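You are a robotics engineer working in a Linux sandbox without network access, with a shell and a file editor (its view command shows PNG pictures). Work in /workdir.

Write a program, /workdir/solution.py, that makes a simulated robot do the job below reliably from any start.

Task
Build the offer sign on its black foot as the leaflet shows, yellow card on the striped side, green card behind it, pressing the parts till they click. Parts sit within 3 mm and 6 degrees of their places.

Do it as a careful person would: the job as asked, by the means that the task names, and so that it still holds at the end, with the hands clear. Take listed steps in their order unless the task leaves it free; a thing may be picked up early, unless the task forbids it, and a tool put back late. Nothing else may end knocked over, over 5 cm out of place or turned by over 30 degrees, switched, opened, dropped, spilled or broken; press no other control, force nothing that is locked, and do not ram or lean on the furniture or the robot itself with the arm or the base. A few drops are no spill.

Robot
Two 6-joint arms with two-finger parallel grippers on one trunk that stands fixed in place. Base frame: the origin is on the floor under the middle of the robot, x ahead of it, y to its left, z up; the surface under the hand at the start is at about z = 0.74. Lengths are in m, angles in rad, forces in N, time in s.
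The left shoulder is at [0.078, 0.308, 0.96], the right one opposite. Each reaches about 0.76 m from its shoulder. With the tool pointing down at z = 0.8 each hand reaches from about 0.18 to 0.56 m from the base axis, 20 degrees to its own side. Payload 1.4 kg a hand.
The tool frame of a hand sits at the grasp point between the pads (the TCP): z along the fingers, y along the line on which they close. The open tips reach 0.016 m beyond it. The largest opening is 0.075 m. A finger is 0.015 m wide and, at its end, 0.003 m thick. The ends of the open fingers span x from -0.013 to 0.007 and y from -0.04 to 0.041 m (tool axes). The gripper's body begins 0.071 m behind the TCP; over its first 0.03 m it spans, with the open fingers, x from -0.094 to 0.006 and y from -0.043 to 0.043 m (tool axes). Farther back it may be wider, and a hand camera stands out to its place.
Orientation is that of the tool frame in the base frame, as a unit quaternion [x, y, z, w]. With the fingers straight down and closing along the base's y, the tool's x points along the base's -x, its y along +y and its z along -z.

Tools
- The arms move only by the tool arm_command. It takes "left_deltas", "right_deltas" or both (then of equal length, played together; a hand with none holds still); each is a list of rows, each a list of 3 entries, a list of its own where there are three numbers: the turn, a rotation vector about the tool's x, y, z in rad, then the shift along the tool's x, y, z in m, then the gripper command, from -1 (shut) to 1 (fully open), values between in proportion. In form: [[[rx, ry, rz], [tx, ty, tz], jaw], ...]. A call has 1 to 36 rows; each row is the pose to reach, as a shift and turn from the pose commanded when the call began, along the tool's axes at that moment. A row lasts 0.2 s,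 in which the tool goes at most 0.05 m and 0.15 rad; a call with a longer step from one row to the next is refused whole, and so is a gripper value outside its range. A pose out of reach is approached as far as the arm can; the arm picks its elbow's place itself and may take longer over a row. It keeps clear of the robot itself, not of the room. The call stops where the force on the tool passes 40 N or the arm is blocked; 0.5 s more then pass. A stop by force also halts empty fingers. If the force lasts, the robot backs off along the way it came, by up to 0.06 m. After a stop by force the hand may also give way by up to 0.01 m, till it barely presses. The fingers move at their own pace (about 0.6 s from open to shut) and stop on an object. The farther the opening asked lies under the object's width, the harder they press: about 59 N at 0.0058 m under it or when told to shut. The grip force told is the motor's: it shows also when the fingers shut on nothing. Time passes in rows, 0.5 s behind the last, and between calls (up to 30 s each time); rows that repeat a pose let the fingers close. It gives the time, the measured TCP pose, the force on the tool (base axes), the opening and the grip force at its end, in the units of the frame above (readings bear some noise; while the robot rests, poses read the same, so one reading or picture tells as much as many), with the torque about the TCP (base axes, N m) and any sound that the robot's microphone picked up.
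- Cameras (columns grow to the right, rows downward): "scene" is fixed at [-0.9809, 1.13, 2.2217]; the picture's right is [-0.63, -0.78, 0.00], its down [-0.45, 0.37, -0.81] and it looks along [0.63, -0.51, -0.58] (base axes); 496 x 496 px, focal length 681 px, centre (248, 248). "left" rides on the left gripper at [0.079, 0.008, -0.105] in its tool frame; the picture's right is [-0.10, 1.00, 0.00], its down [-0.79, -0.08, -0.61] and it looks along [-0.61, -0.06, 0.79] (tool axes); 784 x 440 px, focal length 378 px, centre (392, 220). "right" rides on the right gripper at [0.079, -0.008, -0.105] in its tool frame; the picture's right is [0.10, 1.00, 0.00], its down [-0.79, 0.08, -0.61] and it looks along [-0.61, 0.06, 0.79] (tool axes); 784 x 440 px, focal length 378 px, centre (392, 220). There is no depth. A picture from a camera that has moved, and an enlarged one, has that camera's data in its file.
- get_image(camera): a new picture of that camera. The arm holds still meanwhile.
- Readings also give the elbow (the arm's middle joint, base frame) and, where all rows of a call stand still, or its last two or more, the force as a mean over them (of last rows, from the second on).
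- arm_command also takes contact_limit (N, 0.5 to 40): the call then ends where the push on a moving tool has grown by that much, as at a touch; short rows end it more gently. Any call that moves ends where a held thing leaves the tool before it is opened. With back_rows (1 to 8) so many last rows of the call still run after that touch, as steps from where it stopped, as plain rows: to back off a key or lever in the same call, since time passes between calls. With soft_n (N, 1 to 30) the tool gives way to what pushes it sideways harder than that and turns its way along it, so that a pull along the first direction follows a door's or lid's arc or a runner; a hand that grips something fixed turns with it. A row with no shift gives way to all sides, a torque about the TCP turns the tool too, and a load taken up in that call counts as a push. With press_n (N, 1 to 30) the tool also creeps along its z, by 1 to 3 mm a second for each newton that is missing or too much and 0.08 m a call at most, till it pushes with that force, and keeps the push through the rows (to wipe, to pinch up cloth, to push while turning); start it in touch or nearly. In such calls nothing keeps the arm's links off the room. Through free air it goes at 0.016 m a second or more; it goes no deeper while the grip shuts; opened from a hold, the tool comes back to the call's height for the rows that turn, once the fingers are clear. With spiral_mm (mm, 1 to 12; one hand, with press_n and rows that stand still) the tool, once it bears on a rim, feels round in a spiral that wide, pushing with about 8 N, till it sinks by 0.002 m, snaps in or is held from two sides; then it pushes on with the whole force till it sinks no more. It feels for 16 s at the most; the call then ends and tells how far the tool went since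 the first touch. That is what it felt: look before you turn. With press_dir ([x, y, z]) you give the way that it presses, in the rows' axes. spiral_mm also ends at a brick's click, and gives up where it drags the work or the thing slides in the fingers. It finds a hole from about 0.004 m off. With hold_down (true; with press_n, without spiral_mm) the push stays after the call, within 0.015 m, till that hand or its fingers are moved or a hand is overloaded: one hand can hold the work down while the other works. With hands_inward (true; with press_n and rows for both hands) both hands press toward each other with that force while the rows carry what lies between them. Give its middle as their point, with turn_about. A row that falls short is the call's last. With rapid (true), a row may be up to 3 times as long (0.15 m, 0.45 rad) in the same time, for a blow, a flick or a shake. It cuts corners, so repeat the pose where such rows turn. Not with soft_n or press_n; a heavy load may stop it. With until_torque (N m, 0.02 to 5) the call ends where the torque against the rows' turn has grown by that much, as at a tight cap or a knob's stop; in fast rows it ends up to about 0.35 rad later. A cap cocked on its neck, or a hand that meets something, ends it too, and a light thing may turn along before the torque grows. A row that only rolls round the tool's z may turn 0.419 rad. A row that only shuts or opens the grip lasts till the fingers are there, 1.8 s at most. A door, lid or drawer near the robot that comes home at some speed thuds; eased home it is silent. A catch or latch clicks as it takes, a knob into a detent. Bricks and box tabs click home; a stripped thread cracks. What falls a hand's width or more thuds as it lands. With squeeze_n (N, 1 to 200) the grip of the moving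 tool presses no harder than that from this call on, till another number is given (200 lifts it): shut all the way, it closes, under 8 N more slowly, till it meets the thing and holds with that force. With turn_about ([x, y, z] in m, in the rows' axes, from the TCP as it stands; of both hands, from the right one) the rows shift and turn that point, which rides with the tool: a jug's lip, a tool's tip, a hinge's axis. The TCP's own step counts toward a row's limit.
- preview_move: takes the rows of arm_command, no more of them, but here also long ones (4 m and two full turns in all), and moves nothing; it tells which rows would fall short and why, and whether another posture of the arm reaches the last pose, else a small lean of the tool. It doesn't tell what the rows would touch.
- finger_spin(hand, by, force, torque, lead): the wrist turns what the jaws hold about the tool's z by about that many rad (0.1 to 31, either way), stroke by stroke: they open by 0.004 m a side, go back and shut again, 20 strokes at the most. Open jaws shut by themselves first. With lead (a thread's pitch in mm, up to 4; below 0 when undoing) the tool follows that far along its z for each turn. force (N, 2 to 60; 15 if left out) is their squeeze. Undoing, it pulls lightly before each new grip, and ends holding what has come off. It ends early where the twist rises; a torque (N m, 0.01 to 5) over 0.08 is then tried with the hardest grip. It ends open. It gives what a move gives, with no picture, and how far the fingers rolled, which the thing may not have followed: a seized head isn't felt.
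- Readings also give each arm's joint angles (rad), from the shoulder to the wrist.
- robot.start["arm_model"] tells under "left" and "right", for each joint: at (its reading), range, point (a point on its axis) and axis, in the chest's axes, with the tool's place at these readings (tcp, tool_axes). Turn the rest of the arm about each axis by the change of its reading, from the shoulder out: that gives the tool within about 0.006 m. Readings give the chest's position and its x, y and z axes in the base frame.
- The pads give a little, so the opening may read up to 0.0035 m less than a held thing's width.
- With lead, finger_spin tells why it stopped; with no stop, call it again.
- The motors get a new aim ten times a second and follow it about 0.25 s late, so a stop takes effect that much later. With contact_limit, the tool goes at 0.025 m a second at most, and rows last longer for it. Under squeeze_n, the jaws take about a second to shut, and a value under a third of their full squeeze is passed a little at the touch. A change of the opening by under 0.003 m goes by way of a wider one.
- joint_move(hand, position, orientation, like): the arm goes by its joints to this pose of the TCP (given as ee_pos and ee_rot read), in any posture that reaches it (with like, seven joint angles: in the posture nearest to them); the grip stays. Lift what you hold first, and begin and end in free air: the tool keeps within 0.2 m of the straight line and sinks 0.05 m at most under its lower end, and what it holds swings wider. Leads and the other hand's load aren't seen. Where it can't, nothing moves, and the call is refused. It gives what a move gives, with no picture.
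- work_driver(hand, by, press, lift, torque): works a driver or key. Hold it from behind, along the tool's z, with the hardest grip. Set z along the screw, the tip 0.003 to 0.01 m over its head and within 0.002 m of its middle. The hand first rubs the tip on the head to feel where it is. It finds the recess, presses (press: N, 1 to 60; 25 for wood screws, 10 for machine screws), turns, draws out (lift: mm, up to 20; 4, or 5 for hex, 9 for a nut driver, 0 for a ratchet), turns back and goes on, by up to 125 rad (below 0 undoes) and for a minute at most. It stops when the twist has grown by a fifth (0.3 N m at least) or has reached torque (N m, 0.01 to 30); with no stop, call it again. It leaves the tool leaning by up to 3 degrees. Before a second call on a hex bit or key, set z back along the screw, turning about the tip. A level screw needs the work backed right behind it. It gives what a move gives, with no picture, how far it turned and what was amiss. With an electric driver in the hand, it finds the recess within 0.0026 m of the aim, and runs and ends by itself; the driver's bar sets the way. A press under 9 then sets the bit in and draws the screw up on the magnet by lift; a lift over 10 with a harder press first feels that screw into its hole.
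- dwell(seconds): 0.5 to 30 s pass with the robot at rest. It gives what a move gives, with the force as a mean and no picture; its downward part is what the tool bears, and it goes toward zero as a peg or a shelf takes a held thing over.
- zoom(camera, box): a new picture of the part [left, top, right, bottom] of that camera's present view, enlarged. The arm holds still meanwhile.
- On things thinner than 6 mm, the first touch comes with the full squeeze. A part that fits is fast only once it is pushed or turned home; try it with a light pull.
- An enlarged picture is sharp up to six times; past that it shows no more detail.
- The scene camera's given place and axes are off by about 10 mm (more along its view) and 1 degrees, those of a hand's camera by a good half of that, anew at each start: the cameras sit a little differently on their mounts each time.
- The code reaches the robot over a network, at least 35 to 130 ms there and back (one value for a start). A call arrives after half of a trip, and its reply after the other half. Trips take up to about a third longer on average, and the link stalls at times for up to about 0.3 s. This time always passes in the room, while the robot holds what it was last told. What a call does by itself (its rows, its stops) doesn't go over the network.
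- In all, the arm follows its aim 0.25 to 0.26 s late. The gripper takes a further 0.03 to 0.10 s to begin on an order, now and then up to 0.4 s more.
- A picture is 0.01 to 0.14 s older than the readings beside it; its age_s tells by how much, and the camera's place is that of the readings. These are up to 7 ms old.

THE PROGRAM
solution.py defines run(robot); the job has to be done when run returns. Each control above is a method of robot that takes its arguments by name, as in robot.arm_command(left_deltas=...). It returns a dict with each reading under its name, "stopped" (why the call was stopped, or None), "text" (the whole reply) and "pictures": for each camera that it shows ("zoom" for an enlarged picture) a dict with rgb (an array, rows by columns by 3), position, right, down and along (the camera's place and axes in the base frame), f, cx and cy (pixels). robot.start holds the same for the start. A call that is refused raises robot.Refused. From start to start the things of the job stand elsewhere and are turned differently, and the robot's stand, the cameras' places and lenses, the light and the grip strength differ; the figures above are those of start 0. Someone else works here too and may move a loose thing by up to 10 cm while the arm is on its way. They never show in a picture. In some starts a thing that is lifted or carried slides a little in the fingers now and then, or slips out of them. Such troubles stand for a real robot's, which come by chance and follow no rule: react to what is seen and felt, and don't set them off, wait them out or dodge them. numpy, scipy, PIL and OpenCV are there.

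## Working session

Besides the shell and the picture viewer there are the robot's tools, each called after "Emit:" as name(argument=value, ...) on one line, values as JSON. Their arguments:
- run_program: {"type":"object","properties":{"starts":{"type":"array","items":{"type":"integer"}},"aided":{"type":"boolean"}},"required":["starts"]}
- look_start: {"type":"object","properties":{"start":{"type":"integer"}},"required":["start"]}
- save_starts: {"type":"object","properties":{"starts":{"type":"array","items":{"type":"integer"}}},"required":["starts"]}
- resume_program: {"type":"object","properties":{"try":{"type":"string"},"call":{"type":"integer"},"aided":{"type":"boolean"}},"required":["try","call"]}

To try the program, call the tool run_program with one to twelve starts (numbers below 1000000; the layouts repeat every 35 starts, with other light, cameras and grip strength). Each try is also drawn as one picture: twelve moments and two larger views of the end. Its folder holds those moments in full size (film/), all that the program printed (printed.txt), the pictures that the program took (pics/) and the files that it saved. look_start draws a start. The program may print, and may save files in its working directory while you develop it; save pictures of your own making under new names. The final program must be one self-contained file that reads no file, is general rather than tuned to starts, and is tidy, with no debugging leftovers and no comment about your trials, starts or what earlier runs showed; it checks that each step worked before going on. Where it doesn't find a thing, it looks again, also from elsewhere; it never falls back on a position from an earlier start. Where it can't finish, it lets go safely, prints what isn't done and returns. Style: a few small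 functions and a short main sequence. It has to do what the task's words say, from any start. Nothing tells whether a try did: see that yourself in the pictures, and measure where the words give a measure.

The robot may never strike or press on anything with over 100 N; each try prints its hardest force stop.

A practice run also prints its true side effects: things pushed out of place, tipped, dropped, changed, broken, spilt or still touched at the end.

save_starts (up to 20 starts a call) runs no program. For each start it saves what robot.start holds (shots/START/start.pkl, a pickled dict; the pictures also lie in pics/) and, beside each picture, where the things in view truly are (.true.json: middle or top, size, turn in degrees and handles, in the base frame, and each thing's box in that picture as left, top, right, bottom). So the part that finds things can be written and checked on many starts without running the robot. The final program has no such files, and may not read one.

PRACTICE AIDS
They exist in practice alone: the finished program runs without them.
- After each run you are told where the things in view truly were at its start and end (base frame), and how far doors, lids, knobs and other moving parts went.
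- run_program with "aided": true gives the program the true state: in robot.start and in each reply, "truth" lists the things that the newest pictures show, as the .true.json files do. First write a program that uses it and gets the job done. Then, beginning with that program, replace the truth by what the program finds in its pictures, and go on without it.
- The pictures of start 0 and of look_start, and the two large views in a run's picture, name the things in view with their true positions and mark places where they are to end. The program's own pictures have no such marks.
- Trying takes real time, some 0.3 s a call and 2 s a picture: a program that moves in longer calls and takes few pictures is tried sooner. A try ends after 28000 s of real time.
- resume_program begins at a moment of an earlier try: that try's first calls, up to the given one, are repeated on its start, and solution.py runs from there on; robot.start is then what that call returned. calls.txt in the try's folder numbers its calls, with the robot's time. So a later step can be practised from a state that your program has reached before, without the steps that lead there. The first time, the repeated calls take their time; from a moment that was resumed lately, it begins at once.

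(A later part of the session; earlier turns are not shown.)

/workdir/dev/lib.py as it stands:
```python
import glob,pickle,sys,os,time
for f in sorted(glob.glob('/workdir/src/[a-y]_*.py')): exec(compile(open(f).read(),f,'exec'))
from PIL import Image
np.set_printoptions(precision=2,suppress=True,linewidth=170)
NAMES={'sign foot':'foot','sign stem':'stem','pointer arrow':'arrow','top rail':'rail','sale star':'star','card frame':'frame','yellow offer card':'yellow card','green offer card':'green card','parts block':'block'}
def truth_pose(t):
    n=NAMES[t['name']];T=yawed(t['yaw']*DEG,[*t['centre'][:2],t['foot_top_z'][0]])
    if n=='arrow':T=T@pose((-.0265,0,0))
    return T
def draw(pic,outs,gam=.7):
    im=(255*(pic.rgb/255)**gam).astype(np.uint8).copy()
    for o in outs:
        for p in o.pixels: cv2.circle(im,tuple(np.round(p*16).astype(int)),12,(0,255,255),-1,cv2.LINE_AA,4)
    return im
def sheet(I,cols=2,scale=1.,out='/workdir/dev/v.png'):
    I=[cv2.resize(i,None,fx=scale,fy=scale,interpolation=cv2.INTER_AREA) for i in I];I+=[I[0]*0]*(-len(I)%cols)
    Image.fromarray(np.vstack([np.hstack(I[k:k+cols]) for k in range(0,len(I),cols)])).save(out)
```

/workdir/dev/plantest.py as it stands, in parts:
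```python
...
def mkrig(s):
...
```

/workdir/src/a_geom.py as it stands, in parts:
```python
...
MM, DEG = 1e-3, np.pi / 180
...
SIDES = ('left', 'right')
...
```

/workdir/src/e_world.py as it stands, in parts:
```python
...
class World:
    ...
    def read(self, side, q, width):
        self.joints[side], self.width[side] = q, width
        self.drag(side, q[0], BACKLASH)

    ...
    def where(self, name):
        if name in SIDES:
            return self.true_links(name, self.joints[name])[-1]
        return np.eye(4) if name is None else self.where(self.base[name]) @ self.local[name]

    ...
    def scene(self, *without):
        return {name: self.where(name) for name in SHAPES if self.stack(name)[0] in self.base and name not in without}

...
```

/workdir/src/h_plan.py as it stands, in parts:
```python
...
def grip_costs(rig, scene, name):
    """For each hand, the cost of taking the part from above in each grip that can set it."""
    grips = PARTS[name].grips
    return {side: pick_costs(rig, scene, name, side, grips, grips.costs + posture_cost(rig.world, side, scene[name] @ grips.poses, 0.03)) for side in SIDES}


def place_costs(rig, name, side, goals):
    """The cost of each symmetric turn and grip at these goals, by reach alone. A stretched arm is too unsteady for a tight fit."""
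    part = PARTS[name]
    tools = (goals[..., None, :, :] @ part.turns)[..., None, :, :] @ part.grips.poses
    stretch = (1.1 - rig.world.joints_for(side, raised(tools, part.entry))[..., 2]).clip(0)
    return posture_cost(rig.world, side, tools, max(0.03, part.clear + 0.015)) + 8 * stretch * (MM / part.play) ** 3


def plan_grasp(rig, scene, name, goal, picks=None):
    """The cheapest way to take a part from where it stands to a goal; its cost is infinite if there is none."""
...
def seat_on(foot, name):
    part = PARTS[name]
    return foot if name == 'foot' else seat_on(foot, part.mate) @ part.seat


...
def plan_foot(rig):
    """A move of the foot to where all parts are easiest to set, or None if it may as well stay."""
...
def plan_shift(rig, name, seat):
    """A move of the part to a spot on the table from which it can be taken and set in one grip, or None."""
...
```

```bash
cd /workdir && cat src/c_parts.py src/f_rig.py; cat dev/plantest.py dev/build.py
```

```text
# ---------------------------------------------------------------- the parts, the robot and the room

def frame_solids():
    solids = [block(0, 16.3, 11.8, 9.1), block(16.3, 23.8, 59.6, 9)]
    for s in (-1, 1):
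        solids += [block(23.8, 98.3, 3.15, 9, s * 56.45), [circle(z, r, s * 56.3) for z, r in ((98.3, 2.3), (103, 2.3), (105.4, 1.5))]]
        solids += [[ring(z, 2.8, (9 - y) / 2, s * 50.5, k * (9 + y) / 2) for z, y in ((23.8, 5.4), (93.4, 5.4), (97.4, 7.8))] for k in (-1, 1)]
        solids += [[ring(z, 2.8, y, s * 50.5) for z, y in ((23.8, 2.3), (93.4, 2.3), (97.4, 1.2))]]
    return solids


def star_solids():
    rim = [(r * np.sin(k * 15 * DEG), 36 + r * np.cos(k * 15 * DEG)) for k, r in enumerate([27, 21] * 12)]
    return [block(0, 13.5, 12, 8)] + [plate([(0, 36), rim[k - 1], rim[k], rim[k + 1]], 2) for k in range(0, 24, 2)]


def finger_solids(s, off=0.0):
    rings = ((16, 6.1, -3.7, 0.4, 3.1), (13, 6.2, -7.5, 0.1, 3.7), (-11.5, 6.5, -29.5, 1.1, 7.9), (-40, 6.9, -49.6, 1.7, 19.5),
             (-54, 7, -62, 1.7, 25), (-54.5, 7, -94, 1.7, 25), (-71, 7, -94, 1.7, 25))
    rings = [[(x, s * (off + y), z) for x, y in ((back, inner), (front, inner), (front, outer), (back, outer))] for z, front, back, inner, outer in rings]
    return list(zip(rings, rings[1:]))


CARD_BAND = 52.4
CARD = [block(0, 73, 52.2, 1)], [[(-s * 52.2, s, CARD_BAND), (s * 52.2, s, CARD_BAND), (s * 52.2, s, CARD_BAND - 0.6)] for s in (-1, 1)]
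SHAPES = {
    'foot': Shape([block(0, 12, 60, 40), block(12, 34, 15, 15)], [loop(ring(34, 8.35, 8.35))[::-1], loop(ring(12.3, 40, 4, 0, -32.1))],
                  tint=(-1, -1, -1), bevels=[3, 0.4]),
    'stem': Shape([[ring(0, 7.6, 7.6), ring(2.4, 8, 8), ring(75, 8, 8)], [ring(75, 5.5, 5.5), ring(85.7, 5.5, 5.5), ring(88, 4.4, 4.4)]], bevels=[0.4] * 2),
    'arrow': Shape([block(0, 22, 13, 13), plate([(13, 0), (45, 0), (65.8, 10.8), (65.8, 11.2), (45, 22), (13, 22)], 2)],
                   [loop(ring(22, 8.56, 8.56))[::-1]], tint=(1, -1, 0), bevels=[0.4] * 2),
    'frame': Shape(frame_solids(), tint=(-1, -1, -1), bevels=[0.4] * 2 + [0.5, 0, 0.3, 0.3, 0.3] * 2, smooth=(3, 8)),
    'green card': Shape(*CARD, tint=(-1, 1, 0), bevels=[0.1], light=(1, 0, 1)),
    'yellow card': Shape(*CARD, tint=(-1, 2, -1), bevels=[0.1], light=(1, 0, 1)),
    'rail': Shape([block(0, 11.5, 62.7, 9), [ring(11.5, 3.5, 3.5), ring(18, 3.5, 3.5), ring(20.3, 2.75, 2.75)]],
                  [loop(circle(11.5, 2.87, x))[::-1] for x in (-56.3, 56.3)], tint=(0, 0, 1), bevels=[0.3] * 2, inner=[1]),
    'star': Shape(star_solids(), tint=(1, 0, -1), bevels=[0.4] + [0.2] * 12),
    'block': Shape([block(0, 23.5, 65.2, 80.2)], bevels=[0.3]),
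    'fingers': Shape(finger_solids(-1, 37.5) + finger_solids(1, 37.5), tint=(-1, -1, -1), smooth=range(12),
                     trusted=lambda points, along: (points[:, 2] > -36) & ((abs(along[:, 2]) > 0.2) | (points[:, 2] > 15.5))),
}
STRIPE = Shape([block(12, 12.3, 40, 4, 0, -32.1)])
FINGERS = {s: Shape(finger_solids(s)) for s in (-1, 1)}
PALM = Shape([block(-108, -59, 51, 45, -44), block(-200, -108, 30, 30, -44)], step=1)
CAMERA = Shape([block(-140, -99, 21, 25, 93), block(-129, -115, 45, 14, 30)], step=1)
LINKS = {2: Shape([block(-30, 285, 45, 42, -15)], step=2), 3: Shape([block(-50, 35, 36, 36), block(-104, -28, 34, 31, 59)], step=1.5)}
TRUNK = Shape([block(792, 858, 164, 450), block(858, 1500, 45, 45, -35)] + [block(858, 1000, 52, 52, 60, y) for y in (-300, 300)], step=4)
TABLE_TOP = Shape([block(640, 740, 800, 1200, 600)], step=200)
LEAFLET = Shape([[ring(740, 100, 600, 100), ring(1010, 100, 600, 180)]], step=200)


class Grips:
    """Tool poses in a part's frame, from (point in mm, closing axis, width in mm, cost), at these tilts about the closing axis."""

    def __init__(self, places, tilts, short=0):
        axes = {'x': (0, 0, np.pi / 2), 'y': (0, 0, 0), 'z': (np.pi / 2, 0, 0)}
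        rows = [(drawn_back(pose(np.array(point) * MM, axes[axis]) @ pointing((0, 0, 0), flip, tilt * DEG), short * MM), width * MM, cost)
                for point, axis, width, cost in places for flip in (0, np.pi) for tilt in tilts]
        self.poses, self.widths, self.costs = (np.array(column) for column in zip(*rows))

    def __add__(self, other):
        both = copy.copy(self)
        vars(both).update({key: np.concatenate([column, vars(other)[key]]) for key, column in vars(self).items()})
        return both


class Part:
    """How a part is held and where it goes; lengths in mm, in the part's own frame.

    grips: for setting it; pinches: for picking it up however it lies; mate, seat: the part that takes it, and where;
    turns: its symmetry; entry: how far over the seat it begins to fit tightly; clear: how far over it it is free;
    span: how far from its middle it fits; play: how exactly it is aimed; short: how far over the seat it is let go.
    """

    def __init__(self, grips, pinches, mate=None, seat=(0, 0, 0), turns=1, entry=0, clear=0, span=8, play=0.8, short=0, snaps=True):
        self.grips, self.pinches = Grips(grips, range(-30, 76, 5)), Grips(pinches or grips, range(0, 360, 10), 8)
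        self.mate, self.seat, self.snaps = mate, pose(np.array(seat) * MM), snaps
        self.turns = np.array([yawed(k * 2 * np.pi / turns) for k in range(turns)])
        self.entry, self.clear, self.span, self.play, self.short = np.array([entry, max(entry, clear), span, play, short]) * MM


def mirrored(*places):
    return [((s * x, y, z), *rest) for (x, y, z), *rest in places for s in (-1, 1)]


CARD_GRIPS = [((0, 0, 78), 'y', 2, 0)] + mirrored(((20, 0, 78), 'y', 2, 1))
CARD_PINCHES = [((0, 0, 7), 'y', 2, 0)] + mirrored(*[((45, 0, z), 'y', 2, z / 60) for z in (8, 36, 65)], *[((x, 0, 36.5), 'z', 73, 5) for x in (14, 38)])
PARTS = {
    'foot': Part([((0, 0, 32), axis, 30, 0) for axis in 'xy'], None),
    'stem': Part([((0, 0, 56), axis, 16, 0) for axis in 'xy'], [((0, 0, z), axis, 16, z / 20) for z in (12, 24, 66) for axis in 'xy'],
                 'foot', (0, 0, 16), turns=4, entry=18),
    'arrow': Part([((0, 0, 20), 'y', 26, 0), ((0, 0, 26), 'y', 26, 3), ((28, 0, 20), 'y', 4, 4)], [((37, 0, 11), 'z', 22, 0), ((44, 0, 11), 'y', 4, 0), ((0, 0, 11), 'y', 26, 3)],
                  'stem', (0, 0, 18), entry=57, clear=70, play=0.45, snaps=False),
    'frame': Part([((0, 0, 29), 'y', 18, 0)] + mirrored(((6, 0, 29), 'y', 18, 0.8), ((54, 0, 88), 'y', 18, 7), ((53.6, 0, 80), 'x', 12, 6)),
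                  [((0, 0, 8), 'x', 23.6, 1)] + mirrored(((53.6, 0, 45), 'x', 12, 0), ((53.6, 0, 80), 'x', 12, 1), ((54, 0, 45), 'y', 18, 0), ((33, 0, 20), 'z', 7.5, 1)),
                  'stem', (0, 0, 75), turns=2, entry=13, span=5.5),
    'green card': Part(CARD_GRIPS, CARD_PINCHES, 'frame', (0, 3.85, 23.8), turns=2, entry=74, clear=82, span=30, snaps=False),
    'yellow card': Part(CARD_GRIPS, CARD_PINCHES, 'frame', (0, -3.85, 23.8), turns=2, entry=74, clear=82, span=30, short=13, snaps=False),
    'rail': Part([((0, 0, 18.2), 'y', 18, 0)] + mirrored(((42, 0, 19), 'y', 18, 9)), mirrored(((42, 0, 5.75), 'y', 18, 0), ((42, 0, 5.75), 'z', 11.5, 0)),
                 'frame', (0, 0, 98.3), turns=2, entry=7.2, span=40),
    'star': Part([((0, 0, 20), 'y', 16, 0), ((0, 0, 38), 'y', 4, 4), ((0, 0, 52), 'y', 4, 6), ((0, 0, 40), 'x', 54, 8)],
                 [((0, 0, 6), 'x', 24, 0), ((0, 0, 6), 'y', 16, 1), ((0, 0, 36), 'x', 54, 2), ((0, 0, 52), 'y', 4, 1)],
                 'rail', (0, 0, 11.5), turns=2, entry=8.8, span=3.5),
}
STEPS = list(PARTS)[1:]
ON_BLOCK = {'green card': ((0, -0.0585, 0.006), spread(1, 0.7, 0.5, 2.5, 0.5, 1)), 'yellow card': ((0, -0.0135, 0.006), spread(1, 0.7, 0.5, 2.5, 0.5, 1)),
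            'frame': ((0, 0.05, 0.0235), spread(0.7, 0.7, 0.5, 0.7, 0.7, 2))}


# ---------------------------------------------------------------- arms and cameras

OPEN = 0.075
FOOT_WEIGHT = 8.5
GOOD_FIT = 0.52
STRETCHED = 0.75
HOME = {side: solve_arm(side, pointing((0.25, s * 0.44, 1.03), -s * 45 * DEG, 15 * DEG)) for side, s in zip(SIDES, (1, -1))}


def tool_reading(reply, side):
    return pose(reply[side + '_ee_pos'], Rotation.from_quat(reply[side + '_ee_rot']).as_rotvec())


def merit(fits):
    return np.average([fit.score for fit in fits], weights=[fit.share + 0.01 for fit in fits])


class Rig:
    """The robot's arms and hand cameras, and what they have found out."""

    def __init__(self, robot):
        self.robot, self.world, self.catches = robot, World(), 0
        self.room = [(TABLE_TOP, np.eye(4)), (TRUNK, np.eye(4))]
        self.note(robot.start)
        self.aim, self.jaw = dict(self.world.joints), dict.fromkeys(SIDES, OPEN)
        self.axial = dict.fromkeys(SIDES, False)
        self.lens, self.views, self.tried, self.holding, self.last_seen = {}, [], [], None, {}
        for side in SIDES:
            data = robot.start['pictures'][side]
            self.lens[side] = Picture(side, data)
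            self.world.put(side + ' camera', side, inv(tool_reading(robot.start, side)) @ camera_pose(data), spread(4, 4, 7, 0.6, 0.6, 0.6))
            self.world.put('fingers', side, np.eye(4), spread(0.2, 0.2, 0.2, 0.1, 0.1, 0.1))
            self.measure([self.lens[side]], 'fingers')
        self.world.forget('fingers')

    def note(self, reply):
        for side in SIDES:
            self.world.read(side, solve_arm(side, tool_reading(reply, side)), reply[side + '_gripper_width'])
        return self.listen(reply)

    def listen(self, reply):
        """Counts the catches that are shut: one snaps as it takes and pops as it lets go."""
        text = reply['text']
        self.catches += text.count('snap') + text.count('click') - text.count('pop')
        return reply

    def drive(self, side, path, pace=0.04, hold=0):
        """Plays a path of commanded joint angles, at most pace a row. A stretched arm gets more time to come to rest."""
        rows = []
        for a, b in zip([self.aim[side]] + path, path):
            poses = [links(side, q)[-1] for q in np.linspace(a, b, 9)]
            length, angle = 8 * np.max([gap(*pair) for pair in zip(poses, poses[1:])], 0)
            rows += list(np.linspace(a, b, int(1.05 * max(length / pace, angle / 0.13)) + 2)[1:])
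        rows += rows[-1:] * (hold + 5 * (rows[-1][2] < STRETCHED))
        for k in range(0, len(rows), 36):
            back, jaw = inv(links(side, self.aim[side])[-1]), float(2 * self.jaw[side] / OPEN - 1)
            twists = [to_twist(back @ links(side, q)[-1]).tolist() for q in rows[k:k + 36]]
            self.world.stir(side, rows[k:k + 36])
            reply = self.note(self.robot.arm_command(**{side + '_deltas': [[x[3:], x[:3], jaw] for x in twists]}))
            self.aim[side] = rows[k:k + 36][-1]
            if reply['stopped'] or 'out of reach' in reply['text']:
                if 'left the tool' in reply['text'] and self.held(side):
                    self.lose(self.held(side))
                self.aim_anew(reply)
                raise Trouble(f'the {side} arm was stopped: {reply["stopped"] or "out of reach"}')

    def aim_anew(self, reply):
        """A stop changes both commanded poses by an unknown amount, so they are set again, to where the hands are."""
        for side in SIDES:
            self.aim[side] = self.bearing(side, self.world.joints[side])
            T = links(side, self.aim[side])[-1]
            with contextlib.suppress(self.robot.Refused):
                self.note(self.robot.joint_move(hand=side, position=T[:3, 3].tolist(), orientation=Rotation.from_matrix(T[:3, :3]).as_quat().tolist(),
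                                                like=reply[side + '_joint angles']))

    def pushing(self, side, q, force, point=None):
        """The command under which the soft arm stays at q while its tool pushes upward with this force."""
        frames = links(side, q)
        return q + joint_torques(frames, force * UP, frames[-1, :3, 3] if point is None else point) / STIFFNESS

    def bearing(self, side, q):
        """The command under which the arm stays at q with its load."""
        return self.pushing(side, q, FOOT_WEIGHT) if self.held(side) == 'foot' else q

    def joints_for(self, side, T):
        q = self.world.joints_for(side, T).clip(JOINT_LOW, JOINT_HIGH)
        if gap(self.world.true_links(side, q)[-1], T)[0] > 0.008:
            raise Trouble(f'the {side} arm cannot reach there')
        return self.bearing(side, q)

    def glide(self, side, goal, pace=0.015):
        """Moves the tool along a straight line."""
        start = self.world.where(side)
        step = to_twist(inv(start) @ goal)
        shares = np.linspace(0, 1, int(norm(step[:3]) / 0.03) + 2)[1:]
        self.drive(side, [self.joints_for(side, start @ from_twist(step * s)) for s in shares], pace, hold=1)

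    def settle(self, name, goal, within):
        """Corrects the command until the hand, or the part in it, is at the goal in spite of the joints' friction."""
        world, side = self.world, self.world.carrier(name)
        for k in range(9):
            now = world.where(name)
            q = world.joints_for(side, goal @ inv(now) @ world.where(side))
            miss = now[:3, 3] - goal[:3, 3]
            log('    settle', (miss / MM).round(2), round(gap(now, goal)[1] / DEG, 2))  #D
            if max(norm(miss * (1, 1, 0.35)), 0.06 * gap(now, goal)[1]) < within * (1 + k / 8):
                break
            if gap(links(side, self.aim[side])[3], links(side, self.bearing(side, world.joints[side]))[3])[0] > 0.012:
                raise Trouble(f'the {side} arm is up against something')
            self.drive(side, [(self.aim[side] + 0.7 * (q - world.joints[side])).clip(JOINT_LOW, JOINT_HIGH)], 0.01)

    def grip(self, side, width):
        if width != self.jaw[side]:
            self.jaw[side] = width
            self.drive(side, [self.aim[side]], hold=3)

    def held(self, side):
        return next((name for name in PARTS if self.world.base.get(name) == side), None)

    def lose(self, name):
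        self.last_seen.update({thing: T for thing, T in self.world.scene().items() if name in self.world.stack(thing)})
        self.world.forget(name)

    def obstacles(self):
        """The room, and the sign and the block at their last known places while they are being looked for."""
        lost = [root for root in ('foot', 'block') if root not in self.world.base]
        return self.room + placed({name: T for name, T in self.last_seen.items() if self.world.stack(name)[0] in lost})

    def travel(self, side, goal, pace=0.04):
        """Goes to these joint angles along a path that keeps clear of all that is known."""
        if abs(goal - self.world.joints[side]).max() > 0.02:
            path = find_path(self.world, self.obstacles(), side, goal)
            self.drive(side, [self.bearing(side, q) for q in path], pace, hold=3)

    def shoot(self, side, points=None):
        """A picture from that hand, enlarged round these points if there are any."""
        lens = self.lens[side]
        at = np.array([(0, 0), lens.size]) if points is None else lens.pixels(apply(inv(self.world.where(side + ' camera')), points)).clip(0, lens.size)
        half = lens.size / 2 * np.clip(((np.ptp(at, axis=0) + 14) / lens.size).max(), 1 / 6, 1)
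        middle = ((at.min(0) + at.max(0)) / 2).clip(half, lens.size - half)
        if half[0] < 0.42 * lens.size[0]:
            data = self.listen(self.robot.zoom(camera=side, box=[round(v) for v in np.r_[middle - half, middle + half]]))['pictures']['zoom']
        else:
            data = self.listen(self.robot.get_image(camera=side))['pictures'][side]
        return Picture(side, data)

    def screens(self, side, name):
        """What may hide the thing from that hand's camera, in the camera's frame and with a margin."""
        if name == 'fingers':
            return []
        world = self.world
        groups = ((placed(world.scene(name)), 0.0), (world.arm(side)[:3] + world.arm(OTHER[side]) + self.room[1:2], 1.2 * MM))
        back = inv(world.where(side + ' camera'))
        return [([(shape, back @ T) for shape, T in bodies], grow) for bodies, grow in groups]

    def fit(self, picture, name):
        T, doubt, _ = self.world.between(picture.side + ' camera', name)
        return locate(picture, SHAPES[name], T, doubt, self.screens(picture.side, name))

    def absorb(self, pictures, name):
        """Fits a thing to each picture in turn and learns from the fits that are good."""
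        fits = []
        for picture in pictures:
            if fit := self.fit(picture, name):
                show(self, picture, name, fit)  #D
                fit.good = fit.quality > GOOD_FIT and fit.surprise < 35
                fits.append(fit)
                if fit.good:
                    self.world.learn(picture.side + ' camera', name, fit)
        return fits

    def measure(self, pictures, name, slack=None):
        """True if the pictures show the thing, False if they do not, None if it would be out of their view.

        With slack it may have shifted by about that much.
        """
        state, before = vars(self.world), copy.deepcopy(vars(self.world))
        fits = self.absorb(pictures, name)
        if slack is not None and any(fit.share > 0.3 and (fit.quality < GOOD_FIT + 0.08 or fit.surprise > 22) for fit in fits):
            unshifted = dict(state)
            state.update(before)
            self.world.loosen(name, slack)
            wide = self.absorb([fit.outline.picture for fit in sorted(fits, key=lambda fit: -fit.share)], name)
            if any(fit.share > 0.3 and fit.quality > GOOD_FIT + 0.08 for fit in wide) and merit(wide) > merit(fits) + 0.06:
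                log('  shifted', name)  #D
                fits = wide
            else:
                state.update(unshifted)
        return any(fit.good for fit in fits) if fits else None


exec(open('dev/lib.py').read())
import json
log=lambda *a:None
show=log
def open_table(rig,p): return (p[:,0]>rig.edge)&(p[:,1]<rig.left)
class Fake:pass
def mkrig(s):
    T={}
    for f in [f'shots/{s}/pics/000_{c}.true.json' for c in('scene','left','right')]:
        for t in json.load(open(f))['things']:
            if t['name'] in NAMES:T[NAMES[t['name']]]=truth_pose(t)
    r=Fake();r.start=pickle.load(open(f'shots/{s}/start.pkl','rb'));rig=Rig(r)
    if 'block' not in T:T['block']=T['frame']@pose((0,-.05,-.024))
    if 'rail' not in T:T['rail']=yawed(1.57,(.22,.05,.74))
    for n,t in T.items():rig.world.put(n,None,t,ON_TABLE)
    C=np.vstack([apply(t,SHAPES[n].corners) for n,t in T.items()]);rig.edge=C[:,0].min()-.03;rig.left=C[:,1].max()+.03
    rig.room.append((LEAFLET,pose((C[:,0].max()+.02,0,0))))
    return rig
if __name__=='__main__':
  for s in map(int,sys.argv[1:]) if sys.argv[1:] else range(35):
    rig=mkrig(s);t0=time.time();m=plan_foot(rig);W=rig.world;t1=time.time()-t0;o=f'{s} {t1:.0f}s '
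    if m: o+=f'{m.side[0]}{m.cost:.0f} {norm(m.goal[:2,3]-W.where("foot")[:2,3]):.2f}->{m.goal[0,3]:.2f},{m.goal[1,3]:.2f},{np.arctan2(m.goal[1,0],m.goal[0,0])/DEG:.0f} ';W.local['foot']=m.goal
    else:o+='stay '
    for n in STEPS:
        seat=seat_on(W.where('foot'),n);g=plan_grasp(rig,W.scene(),n,seat)
        if g.cost>30:
            m=plan_shift(rig,n,seat);o+=f'*{n}({m and round(m.cost)}) '
        else:o+=f'{n[:3]}:{g.side[0]}{np.arctan2(-g.grip[2,0],-g.grip[2,2])/DEG:.0f}'+(f'@{g.grip[0,3]*1e3:.0f}' if g.grip[0,3] else '')+f'({g.cost:.0f}) '
        W.local[n]=seat
    print(o,flush=True)
import glob,sys
s=''.join(open(f).read() for f in sorted(glob.glob('/workdir/src/[a-y]_*.py')))
if 'final' in sys.argv: s=''.join(l for l in s.splitlines(True) if not l.rstrip().endswith('#D'))
else: s+=open('/workdir/dev/tail.py').read()
open('/workdir/solution.py','w').write(s);compile(s,'s','exec');print(s.count('\n'),'lines')
```

```bash
cd /workdir && cat src/g_find.py src/e_world.py
```

```text
# ---------------------------------------------------------------- finding things

# Bounds on log(red/green), log(green/blue) and log(green), all against the table's.
COLOURS = {'yellow': ((-0.3, 0.5, -0.4), (0.08, 9, 9)), 'white': ((-0.33, -0.4, 0.03), (-0.1, -0.13, 9)), 'red': ((0.5, -0.5, -9), (9, 0.2, 9)),
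           'orange': ((0.22, 0.3, -9), (9, 9, 9)), 'green': ((-9, -0.02, -0.8), (-0.35, 9, 9)), 'black': ((-0.6, -0.7, -9), (-0.05, -0.1, -0.55)),
           'table': ((-0.12, -0.15, -0.8), (0.12, 0.2, 0.35))}
HUES = dict(zip(PARTS, ('black', 'white', 'red', 'black', 'green', 'yellow', 'white', 'orange')))
# By which patch a thing is spotted: its colour, its middle (mm) and its usual area as seen (square mm).
BEACONS = {'foot': ('yellow', (0, -32, 12), 450), 'arrow': ('red', (18, 0, 12), 1000), 'star': ('orange', (0, 0, 30), 1100),
           'block': ('green', (0, -58, 42), 1500), 'rail': ('white', (0, 0, 10), 2000), 'stem': ('white', (0, 0, 83), 200)}
# Where the hands look from: x, y to the hand's own side, z, yaw inward and tilt.
LOOKOUTS = ((0.27, 0.14, 1.04, 10, 12), (0.23, 0.15, 1.0, 12, -3), (0.31, 0.14, 1.09, 8, 24), (0.3, 0.33, 1.05, 30, 15),
            (0.38, 0.13, 1.03, -5, 15), (0.3, 0.3, 1.03, -10, 8), (0.42, 0.28, 1.03, 50, 15), (0.25, 0.3, 1.0, 30, -3))
ON_TABLE = spread(1, 1, 0.3, 0.1, 0.1, 1)
STANDING = spread(12, 12, 0.3, 0.1, 0.1, 10)
FALLEN = spread(6, 6, 8, 6, 6, 6)


def colour_masks(picture):
    level = np.log(picture.rgb + 4)
    hue = np.dstack([level[..., 0] - level[..., 1], level[..., 1] - level[..., 2], level[..., 1]])
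    brown = hue[((hue[..., :2] > (0.06, 0.1)) & (hue[..., :2] < (0.45, 0.6))).all(2) & (hue[..., 2] > 3.5)]
    if len(brown) > 500:
        hue -= np.median(brown[brown[:, 2] > np.percentile(brown[:, 2], 75) - 0.35], 0)
    return {name: ((hue > low) & (hue < high)).all(2) for name, (low, high) in COLOURS.items()}


def patches(rig, picture, masks, name):
    """Where patches of the thing's colour and size lie, likeliest first."""
    colour, middle, usual = BEACONS[name]
    camera, known = rig.world.where(picture.side + ' camera'), placed(rig.world.scene(name))
    mask = cv2.morphologyEx(masks[colour].astype(np.uint8), cv2.MORPH_CLOSE, np.ones((3, 3)))
    _, _, stats, centres = cv2.connectedComponentsWithStats(mask)
    found = []
    for count, ray in zip(stats[1:, 4], picture.rays(centres[1:]) @ camera[:3, :3].T):
        depth = (TABLE + middle[2] * MM - camera[2, 3]) / min(ray[2], -0.01)
        place, odd = camera[:3, 3] + depth * ray, abs(np.log(count * (depth / picture.f / MM) ** 2 / usual))
        if odd < 1.7 and 0.14 < place[0] < 0.8 and abs(place[1]) < 0.5 and not hidden(place[None], camera[:3, 3], known, 1 * MM)[0]:
            found.append((odd, place))
    return [place for _, place in sorted(found, key=lambda item: item[0])[:8]]


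def ground_points(camera, picture, pixels, height=0.0):
    """Where the rays through these pixels come down to this height over the table."""
    rays = picture.rays(pixels) @ camera[:3, :3].T
    return camera[:3, 3] + rays * (TABLE + height - camera[2, 3]) / np.minimum(rays[..., 2:], -0.01)


def strays(rig, picture, masks, name, near):
    """The pixels of the largest patches of the part's colour near that place that belong to no known thing."""
    world, square = rig.world, np.ones((3, 3))
    camera, bare = world.where(picture.side + ' camera'), masks['table'].astype(np.uint8)
    top = cv2.fillConvexPoly(np.zeros_like(bare), cv2.convexHull(np.argwhere(cv2.erode(bare, square, iterations=4))[:, ::-1].astype(np.int32)), 1)
    y, x = np.nonzero(cv2.dilate(top, square, iterations=12) & masks[HUES[name]])
    points = ground_points(camera, picture, np.c_[x, y])
    known = placed(world.scene('block', *['foot'] * (name != 'frame'))) + world.arm(picture.side)[:3] + world.arm(OTHER[picture.side]) + rig.room[2:]
    known += [(STRIPE, T) for thing, T in world.scene().items() if thing == 'foot']
    keep = norm(points[:, :2] - near[:2]) < 0.35
    keep[keep] = ~hidden(points[keep], camera[:3, 3], known, 3 * MM)
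    mask = np.zeros_like(bare)
    mask[y[keep], x[keep]] = 1
    mask = cv2.morphologyEx(mask, cv2.MORPH_OPEN, square[:2, :2])
    count, labels = cv2.connectedComponents(cv2.dilate(mask, square, iterations=3))
    found = [np.argwhere((labels == k) & (mask > 0))[:, ::-1] for k in range(1, count)]
    return sorted([patch for patch in found if len(patch) > 80], key=lambda patch: norm(ground_points(camera, picture, patch.mean(0))[:2] - near[:2]) - 0.003 * len(patch) ** 0.5)[:3]


def lying_poses(rig, picture, masks, name, patch):
    """Poses, found by a random search, in which the part would rest on something and cover the patch but no bare table."""
    shape, random, camera = SHAPES[name], np.random.default_rng(0), rig.world.where(picture.side + ' camera')
    dots = np.vstack([shape.corners[ConvexHull(shape.corners).vertices], random.choice(shape.dots, 50)]) - shape.centre
    ways = np.array([(np.cos(a), np.sin(a)) for a in np.arange(24) * 15 * DEG]).T
    extents = random.choice(patch, 60) @ ways
    inland = cv2.distanceTransform(cv2.erode(masks['table'].astype(np.uint8), np.ones((2, 2))), cv2.DIST_L2, 3)
    outside = np.ones(inland.shape, np.uint8)
    outside[patch[:, 1], patch[:, 0]] = 0
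    offshore, coloured = cv2.distanceTransform(outside, cv2.DIST_L2, 3), dots[:, 2] + shape.centre[2] < (CARD_BAND * MM if 'card' in name else 1)
    props = placed({thing: T for thing, T in rig.world.scene().items() if thing in ('foot', 'block')})

    def judge(guesses):
        turned = dots @ Rotation.from_quat(guesses[:, :4]).as_matrix().transpose(0, 2, 1)
        lift = guesses[:, 6].clip(0, 0.025)
        height = lift - turned[..., 2].min(1)
        middles = ground_points(camera, picture, guesses[:, 4:6], height[:, None])
        points = turned + middles[:, None]
        afloat = np.min([lift] + [prop.distance(apply(inv(T), points.reshape(-1, 3))).reshape(len(lift), -1).min(1) for prop, T in props], 0)
        at = picture.pixels(apply(inv(camera), points)).clip(0, picture.size - 1)
        x, y = np.round(at).astype(int).transpose(2, 0, 1)
        spilt = inland[y, x].clip(0, 15).mean(1) + offshore[y, x][:, coloured].clip(0, 8).mean(1)
        left_out = (extents - (at @ ways).max(1)[:, None]).max(2)
        return spilt + 2 * left_out.clip(0, 15).mean(1) + 4 * height + 100 * abs(afloat), middles
    guesses = np.c_[unit(random.normal(size=(1500, 4))), random.normal(patch.mean(0), 10, (1500, 2)), random.normal(0, 0.015, 1500)]
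    costs = judge(guesses)[0]
    for step in np.geomspace(1, 0.08, 70):
        trials = guesses + step * random.normal(size=guesses.shape) * (0.12, 0.12, 0.12, 0.12, 8, 8, 0.005)
        trial_costs = judge(trials)[0]
        guesses, costs = np.where((trial_costs < costs)[:, None], trials, guesses), np.minimum(costs, trial_costs)
        best = np.argsort(costs)[:max(150, int(0.95 * len(costs)))]
        guesses, costs = guesses[best], costs[best]
    poses = []
    for guess, middle in zip(guesses, judge(guesses)[1]):
        T = pose(middle, Rotation.from_quat(guess[:4]).as_rotvec()) @ pose(-shape.centre)
        if len(poses) < 40 and all(gap(T @ turn, other)[1] > 8 * DEG for other in poses for turn in PARTS[name].turns):
            poses.append(T)
    return poses


def likely_poses(rig, picture, masks, name):
    """Groups of poses at which to look for the thing, each with its slack."""
    world, last, groups = rig.world, rig.last_seen.get(name), []
    if name in BEACONS:
        yaws = np.arange(0, 360 / (len(PARTS[name].turns) if name in PARTS else 1), 15) * DEG
        groups += [([yawed(yaw, place) @ pose(-np.array(BEACONS[name][1]) * MM) for yaw in yaws], STANDING) for place in patches(rig, picture, masks, name)]
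    if name not in STEPS and last is not None:
        steps = np.arange(-2, 3)
        groups.append(([pose((0.045 * x, 0.045 * y, 0)) @ last @ yawed(15 * DEG * turn) for x, y, turn in itertools.product(steps, steps, steps)], STANDING))
    if name in STEPS and last is not None:
        groups += [(lying_poses(rig, picture, masks, name, patch), FALLEN) for patch in strays(rig, picture, masks, name, last[:3, 3])]
        homes = [(PARTS[name].mate, PARTS[name].seat)] + [('block', pose(place)) for thing, (place, _) in ON_BLOCK.items() if thing == name]
        groups += [([world.where(base) @ local], FALLEN / 2) for base, local in homes if base in world.scene()]
    return groups


def has_hue(wide, masks, name, fit):
    """Whether the wide picture shows the thing's colour along the inside of this fit's outline."""
    outline = fit.outline
    x, y = np.round(wide.pixels(outline.picture.rays(outline.pixels)) - 2 * outline.normals).astype(int).clip(0, wide.size - 1).T
    log('    hue', name, round(fit.quality, 2), round(fit.share, 2), name in HUES and round(masks[HUES[name]][y, x].mean(), 2))  #D
    return name not in HUES or masks[HUES[name]][y, x].mean() > 0.15


def arrow_upside_down(fit):
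    """The arrow's shape is the same either way up, but only its front bears a label."""
    facing = unit(inv(fit.T)[:3, 3])[1]
    x, z = np.mgrid[22:42, 8:15]
    green = fit.outline.picture.colours(fit.outline.picture.pixels(apply(fit.T, np.dstack([x, 0 * x, z]) * MM)))[..., 1]
    log('  label', round(facing, 2), round(np.log(green + 10).std(), 2), round(fit.share, 2))  #D
    return fit.share > 0.9 and abs(facing) > 0.3 and (np.log(green + 10).std() > 0.2) == (facing > 0)


def recognise(rig, picture, name, starts, slack, fitting):
    """The fitting fit of the thing near any of these poses that most edges speak for, and the pose that it began from."""
    world, camera, ranked, fits = rig.world, picture.side + ' camera', [], []
    screens = rig.screens(picture.side, name)
    for T in starts:
        world.put(name, None, T, slack)
        seen, doubt, _ = world.between(camera, name)
        outline = Outline(picture, SHAPES[name], seen, screens)
        if outline.count > 20 and outline.share > 0.5:
            ranked.append((guesses(picture, outline, seen, doubt, most=3)[0][0], T))
    for _, T in sorted(ranked, key=lambda item: -item[0])[:5 if slack is STANDING else 12]:
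        world.put(name, None, T, slack)
        fits.append((rig.fit(picture, name), T))
    world.forget(name)
    return max([(fit, T) for fit, T in fits if fit and fit.share > 0.6 and fitting(fit)], key=lambda item: (item[0].score - 0.4) * item[0].outline.count, default=(None, None))


def spot(rig, picture, masks, name):
    """Tries the thing's likely poses in the picture, and the best of them again in enlarged ones."""
    world, side, shape, tried, checked = rig.world, picture.side, SHAPES[name], [], []
    fitting = functools.partial(has_hue, picture, masks, name)
    for starts, slack in likely_poses(rig, picture, masks, name):
        fit, T = recognise(rig, picture, name, starts, slack, fitting)
        log('  patch', name, len(starts), starts[0][:3, 3].round(3), fit and (round(fit.quality, 2), round(fit.share, 2)))  #D
        if fit and fit.quality > GOOD_FIT - 0.05:
            tried.append((fit.score, [start for start in starts if slack is FALLEN or gap(start, T)[0] < 0.08], slack, world.where(side + ' camera') @ fit.T))
    for _, starts, slack, T in sorted(tried, key=lambda item: -item[0])[:3]:
        close = rig.shoot(side, apply(T, (shape.corners - shape.centre) * 1.3 + shape.centre))
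        fit, _ = recognise(rig, close, name, starts + [T], slack, fitting)
        log('  close', name, len(starts), fit and (round(fit.quality, 2), round(fit.share, 2)))  #D
        if fit and fit.quality > GOOD_FIT + 0.06:
            checked.append((fit.quality + 0.03 * (slack is STANDING), fit, slack))
            if name not in rig.last_seen or fit.quality > 0.72:
                break
    if checked:
        _, fit, slack = max(checked, key=lambda item: item[0])
        T = world.where(side + ' camera') @ fit.T
        if slack is STANDING:
            T = yawed(np.arctan2(T[1, 0], T[0, 0]), (*T[:2, 3], TABLE))
        if name == 'arrow' and name in rig.last_seen and arrow_upside_down(fit):
            T = T @ pose(2 * shape.centre * UP, (np.pi, 0, 0))
        world.put(name, None, T, 2 * slack)
        if not rig.measure([fit.outline.picture], name):
            world.forget(name)


def find(rig, names):
    """Looks from one lookout after the other, with each hand at least once, until these things are found."""
    world = rig.world
    for name in names:
        rig.lose(name)
    for x, y, z, yaw, tilt in LOOKOUTS:
        for side, s in (('right', -1), ('left', 1)):
            lookout = solve_arm(side, pointing((x, s * y, z), -s * yaw * DEG, tilt * DEG))
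            if clearance(world.arm(side, lookout), placed(world.scene()) + rig.obstacles()) < 0.015:
                continue
            if clearance(world.arm(side, lookout), world.arm(OTHER[side]), 0.05) < 0.04:
                rig.travel(OTHER[side], HOME[OTHER[side]])
            rig.travel(side, lookout)
            picture = rig.shoot(side)
            masks = colour_masks(picture)
            rig.views.append((picture, masks['table'], world.joints[side]))
            for name in BEACONS:
                if name in world.scene() and (fit := rig.fit(picture, name)) and fit.share > 0.7:
                    rig.measure([picture], name)
            for name in names:
                if name not in world.base:
                    spot(rig, picture, masks, name)
        if len(rig.views) >= 4 and all(name in world.base for name in names):
            return
    raise Trouble('could not find the ' + ' and the '.join(name for name in names if name not in world.base))


def open_table(rig, points):
    """Which of these points were seen to be bare table, or lie behind a known thing."""
    world, bare = rig.world, np.zeros(len(points), bool)
    for picture, mask, q in rig.views:
        camera = world.true_links(picture.side, q)[-1] @ world.local[picture.side + ' camera']
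        at = picture.pixels(apply(inv(camera), points))
        x, y = np.round(at).astype(int).clip(0, picture.size - 1).T
        bare |= picture.inside(at) & (mask[y, x] | hidden(points, camera[:3, 3], placed(world.scene()), 4 * MM))
    return bare


# ---------------------------------------------------------------- what is known

PLAY = np.array([0.06, 0.05, 0.06, 0.12, 0.15, 0.22]) * DEG
BACKLASH = 0.13 * DEG
SAG = np.array([0, 0.04, 0.07, 0.55, 0.45, 0]) * DEG
ARM_DOUBT = np.r_[np.array([0.8, 0.8, 0.9, 3, 2.5, 3]) * DEG, PLAY, np.array([0.01, 0.05, 0.15, 0.25, 0.3, 0.01]) * DEG, 0.009, 0.006, 0.003]


class World:
    """A Kalman filter over each arm's errors (joint offsets, play, sag, stand) and the poses of things.

    Each thing rests on a base: the table (None), a hand or another thing.
    """

    def __init__(self):
        sizes = {side: len(ARM_DOUBT) for side in SIDES} | {name: 6 for name in [side + ' camera' for side in SIDES] + list(SHAPES)}
        self.slot = {name: slice(end - size, end) for (name, size), end in zip(sizes.items(), np.cumsum(list(sizes.values())))}
        self.cov = np.diag(np.r_[ARM_DOUBT, ARM_DOUBT, np.zeros(6 * len(sizes) - 12)] ** 2)
        self.error = {side: np.r_[np.zeros(12), SAG, np.zeros(3)] for side in SIDES}
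        self.joints, self.swing, self.width, self.base, self.local = {}, {}, {}, {}, {}

    def read(self, side, q, width):
        self.joints[side], self.width[side] = q, width
        self.drag(side, q[0], BACKLASH)

    def drag(self, side, angle, slack):
        """The arm swings after its first motor only once the slack between them is used up."""
        self.swing[side] = np.clip(self.swing.get(side, angle), angle - slack, angle + slack)

    def stir(self, side, path):
        """A move along this path of joint angles shakes up the joints' play; back at the same place it is much as it was."""
        kept = 0.7 * np.exp(-abs(np.array(path) - self.joints[side]).max(0) / 0.03)
        play = np.arange(6) + 6 + self.slot[side].start
        self.cov[play] *= kept[:, None]
        self.cov[:, play] *= kept
        self.cov[play, play] += (1 - kept ** 2) * PLAY ** 2
        self.error[side][6:12] *= np.exp(-abs(path[-1] - self.joints[side]).max() / 0.08)
        for q in path:
            self.drag(side, q[0], BACKLASH + 0.5 * DEG)

    def true_links(self, side, q):
        offset, play, sag, stand = np.split(self.error[side], [6, 12, 18])
        lag = np.r_[self.swing[side] - self.joints[side][0], np.zeros(5)]
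        return pose(stand) @ links(side, q + lag + offset + play + sag * gravity_torques(links(side, q)))

    def joints_for(self, side, T):
        """The joint readings at which the tool truly is at T; for many poses at once, only roughly."""
        offset, play, sag, stand = np.split(self.error[side], [6, 12, 18])
        q = solve_arm(side, pose(-stand) @ T) - offset - play
        q[..., 0] += np.clip(self.joints[side][0] - self.swing[side] + 2 * (q[..., 0] - self.swing[side]), -BACKLASH, BACKLASH)
        if q.ndim > 1:
            return q - sag * (0, 8, 5, 0.8, 0, 0)
        return q - sag * gravity_torques(links(side, q - sag * gravity_torques(links(side, q))))

    def where(self, name):
        if name in SIDES:
            return self.true_links(name, self.joints[name])[-1]
        return np.eye(4) if name is None else self.where(self.base[name]) @ self.local[name]

    def slope(self, name):
        """How the thing moves, as a twist in the base frame, with each number of the state."""
        if name is None:
            return np.zeros((6, len(self.cov)))
        slope = self.slope(self.base.get(name))
        if name in SIDES:
            frames = self.true_links(name, self.joints[name])
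            twists = joint_twists(frames)
            slope[:, self.slot[name]] = np.c_[twists, twists, twists * gravity_torques(frames), np.eye(6, 3)]
        else:
            slope[:, self.slot[name]] = adjoint(self.where(name))
        return slope

    def between(self, viewer, name):
        """The thing's pose in the viewer's frame, its covariance and its slope, both in the thing's own frame."""
        T = self.where(name)
        slope = adjoint(inv(T)) @ (self.slope(name) - self.slope(viewer))
        return inv(self.where(viewer)) @ T, slope @ self.cov @ slope.T + np.diag((0.3 * FIT_FLOOR) ** 2), slope

    def put(self, name, base, local, doubt):
        self.base[name], self.local[name] = base, local
        self.cov[self.slot[name]] = self.cov[:, self.slot[name]] = 0
        self.loosen(name, doubt)

    def loosen(self, name, doubt):
        """Adds doubt along the base's axes: about the grasp point in a hand, else about the thing's own origin."""
        local = self.local[name]
        A = adjoint(inv(local) if self.base[name] in SIDES else inv(local) @ pose(local[:3, 3])) * doubt
        self.cov[self.slot[name], self.slot[name]] += A @ A.T

    def forget(self, name):
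        self.base.pop(name, None)

    def learn(self, camera, name, fit):
        """Takes in a fit of the thing in that camera's picture."""
        _, doubt, slope = self.between(camera, name)
        gain = self.cov @ slope.T @ np.linalg.inv(doubt)
        for _ in range(3):
            step = gain @ to_twist(inv(self.where(name)) @ self.where(camera) @ fit.T)
            for side in SIDES:
                self.error[side] += step[self.slot[side]]
            for thing in self.base:
                self.local[thing] = self.local[thing] @ from_twist(step[self.slot[thing]])
        self.cov -= gain @ (doubt - fit.doubt) @ gain.T
        self.cov = (self.cov + self.cov.T) / 2

    def stack(self, name):
        """The thing and all that it rests on, the lowest first."""
        return self.stack(self.base.get(name)) + [name] if name in SHAPES else []

    def carrier(self, name):
        """The hand that holds the thing, or None."""
        return self.base.get(self.stack(name)[0]) if name in SHAPES else name

    def scene(self, *without):
        return {name: self.where(name) for name in SHAPES if self.stack(name)[0] in self.base and name not in without}

    def arm(self, side, q=None, width=None, as_read=False):
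        """The placed shapes of an arm, the two fingers and the palm first."""
        frames = (links if as_read else self.true_links)(side, self.joints[side] if q is None else q)
        T, width = frames[-1], self.width[side] if width is None else width
        return ([(FINGERS[s], T @ pose((0, s * width / 2, 0))) for s in FINGERS] + [(PALM, T), (CAMERA, T)]
                + [(shape, frames[k]) for k, shape in LINKS.items()])


def placed(scene):
    return [(SHAPES[name], T) for name, T in scene.items()]
```

```bash
cd /workdir && python3 dev/build.py && cat > /tmp/t23.py <<'EOF'
import sys
src=open('dev/plantest.py').read().split("if __name__")[0]
exec(src)
log=print
rig=mkrig(23);W=rig.world
for n,T in W.scene().items(): print(n,T[:3,3].round(3),round(np.arctan2(T[1,0],T[0,0])/DEG))
print('shift before', plan_shift(rig,'arrow',seat_on(W.where('foot'),'arrow')))
m=plan_foot(rig)
if m: W.local['foot']=m.goal
W.local['stem']=seat_on(W.where('foot'),'stem')
p=grip_costs(rig,W.scene(),'arrow');print({s:p[s].min() for s in p})
seat=seat_on(W.where('foot'),'arrow')
print({s:place_costs(rig,'arrow',s,seat).min() for s in SIDES})
print(plan_grasp(rig,W.scene(),'arrow',seat).cost)
print(plan_shift(rig,'arrow',seat))
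EOF
python3 /tmp/t23.py
```

```text
1926 lines
foot [ 0.58 -0.13  0.74] -132
stem [ 0.47 -0.12  0.74] -63
arrow [0.61 0.04 0.74] -71
frame [0.55 0.12 0.76] -90
green card [0.44 0.12 0.75] -90
yellow card [0.48 0.12 0.75] -90
rail [ 0.37 -0.12  0.74] -131
star [0.34 0.06 0.74] 87
block [0.5  0.12 0.74] -90
NOTE shift 40 None
shift before None
  foot stays 58.6
  foot to [ 0.51 -0.03] -165 44.4 75.9
  foot to [ 0.52 -0.04] -135 45.3 73.5
  foot to [ 0.45 -0.23] -165 46.1 56.7
  foot to [ 0.4  -0.24] -165 46.5 57.0
  foot to [ 0.54 -0.2 ] -150 46.5 57.4
  foot to [ 0.51 -0.23] -150 46.7 57.4
{'left': np.float64(inf), 'right': np.float64(inf)}
{'left': np.float64(inf), 'right': np.float64(0.007583185486194018)}
inf
NOTE shift 40 None
None
```

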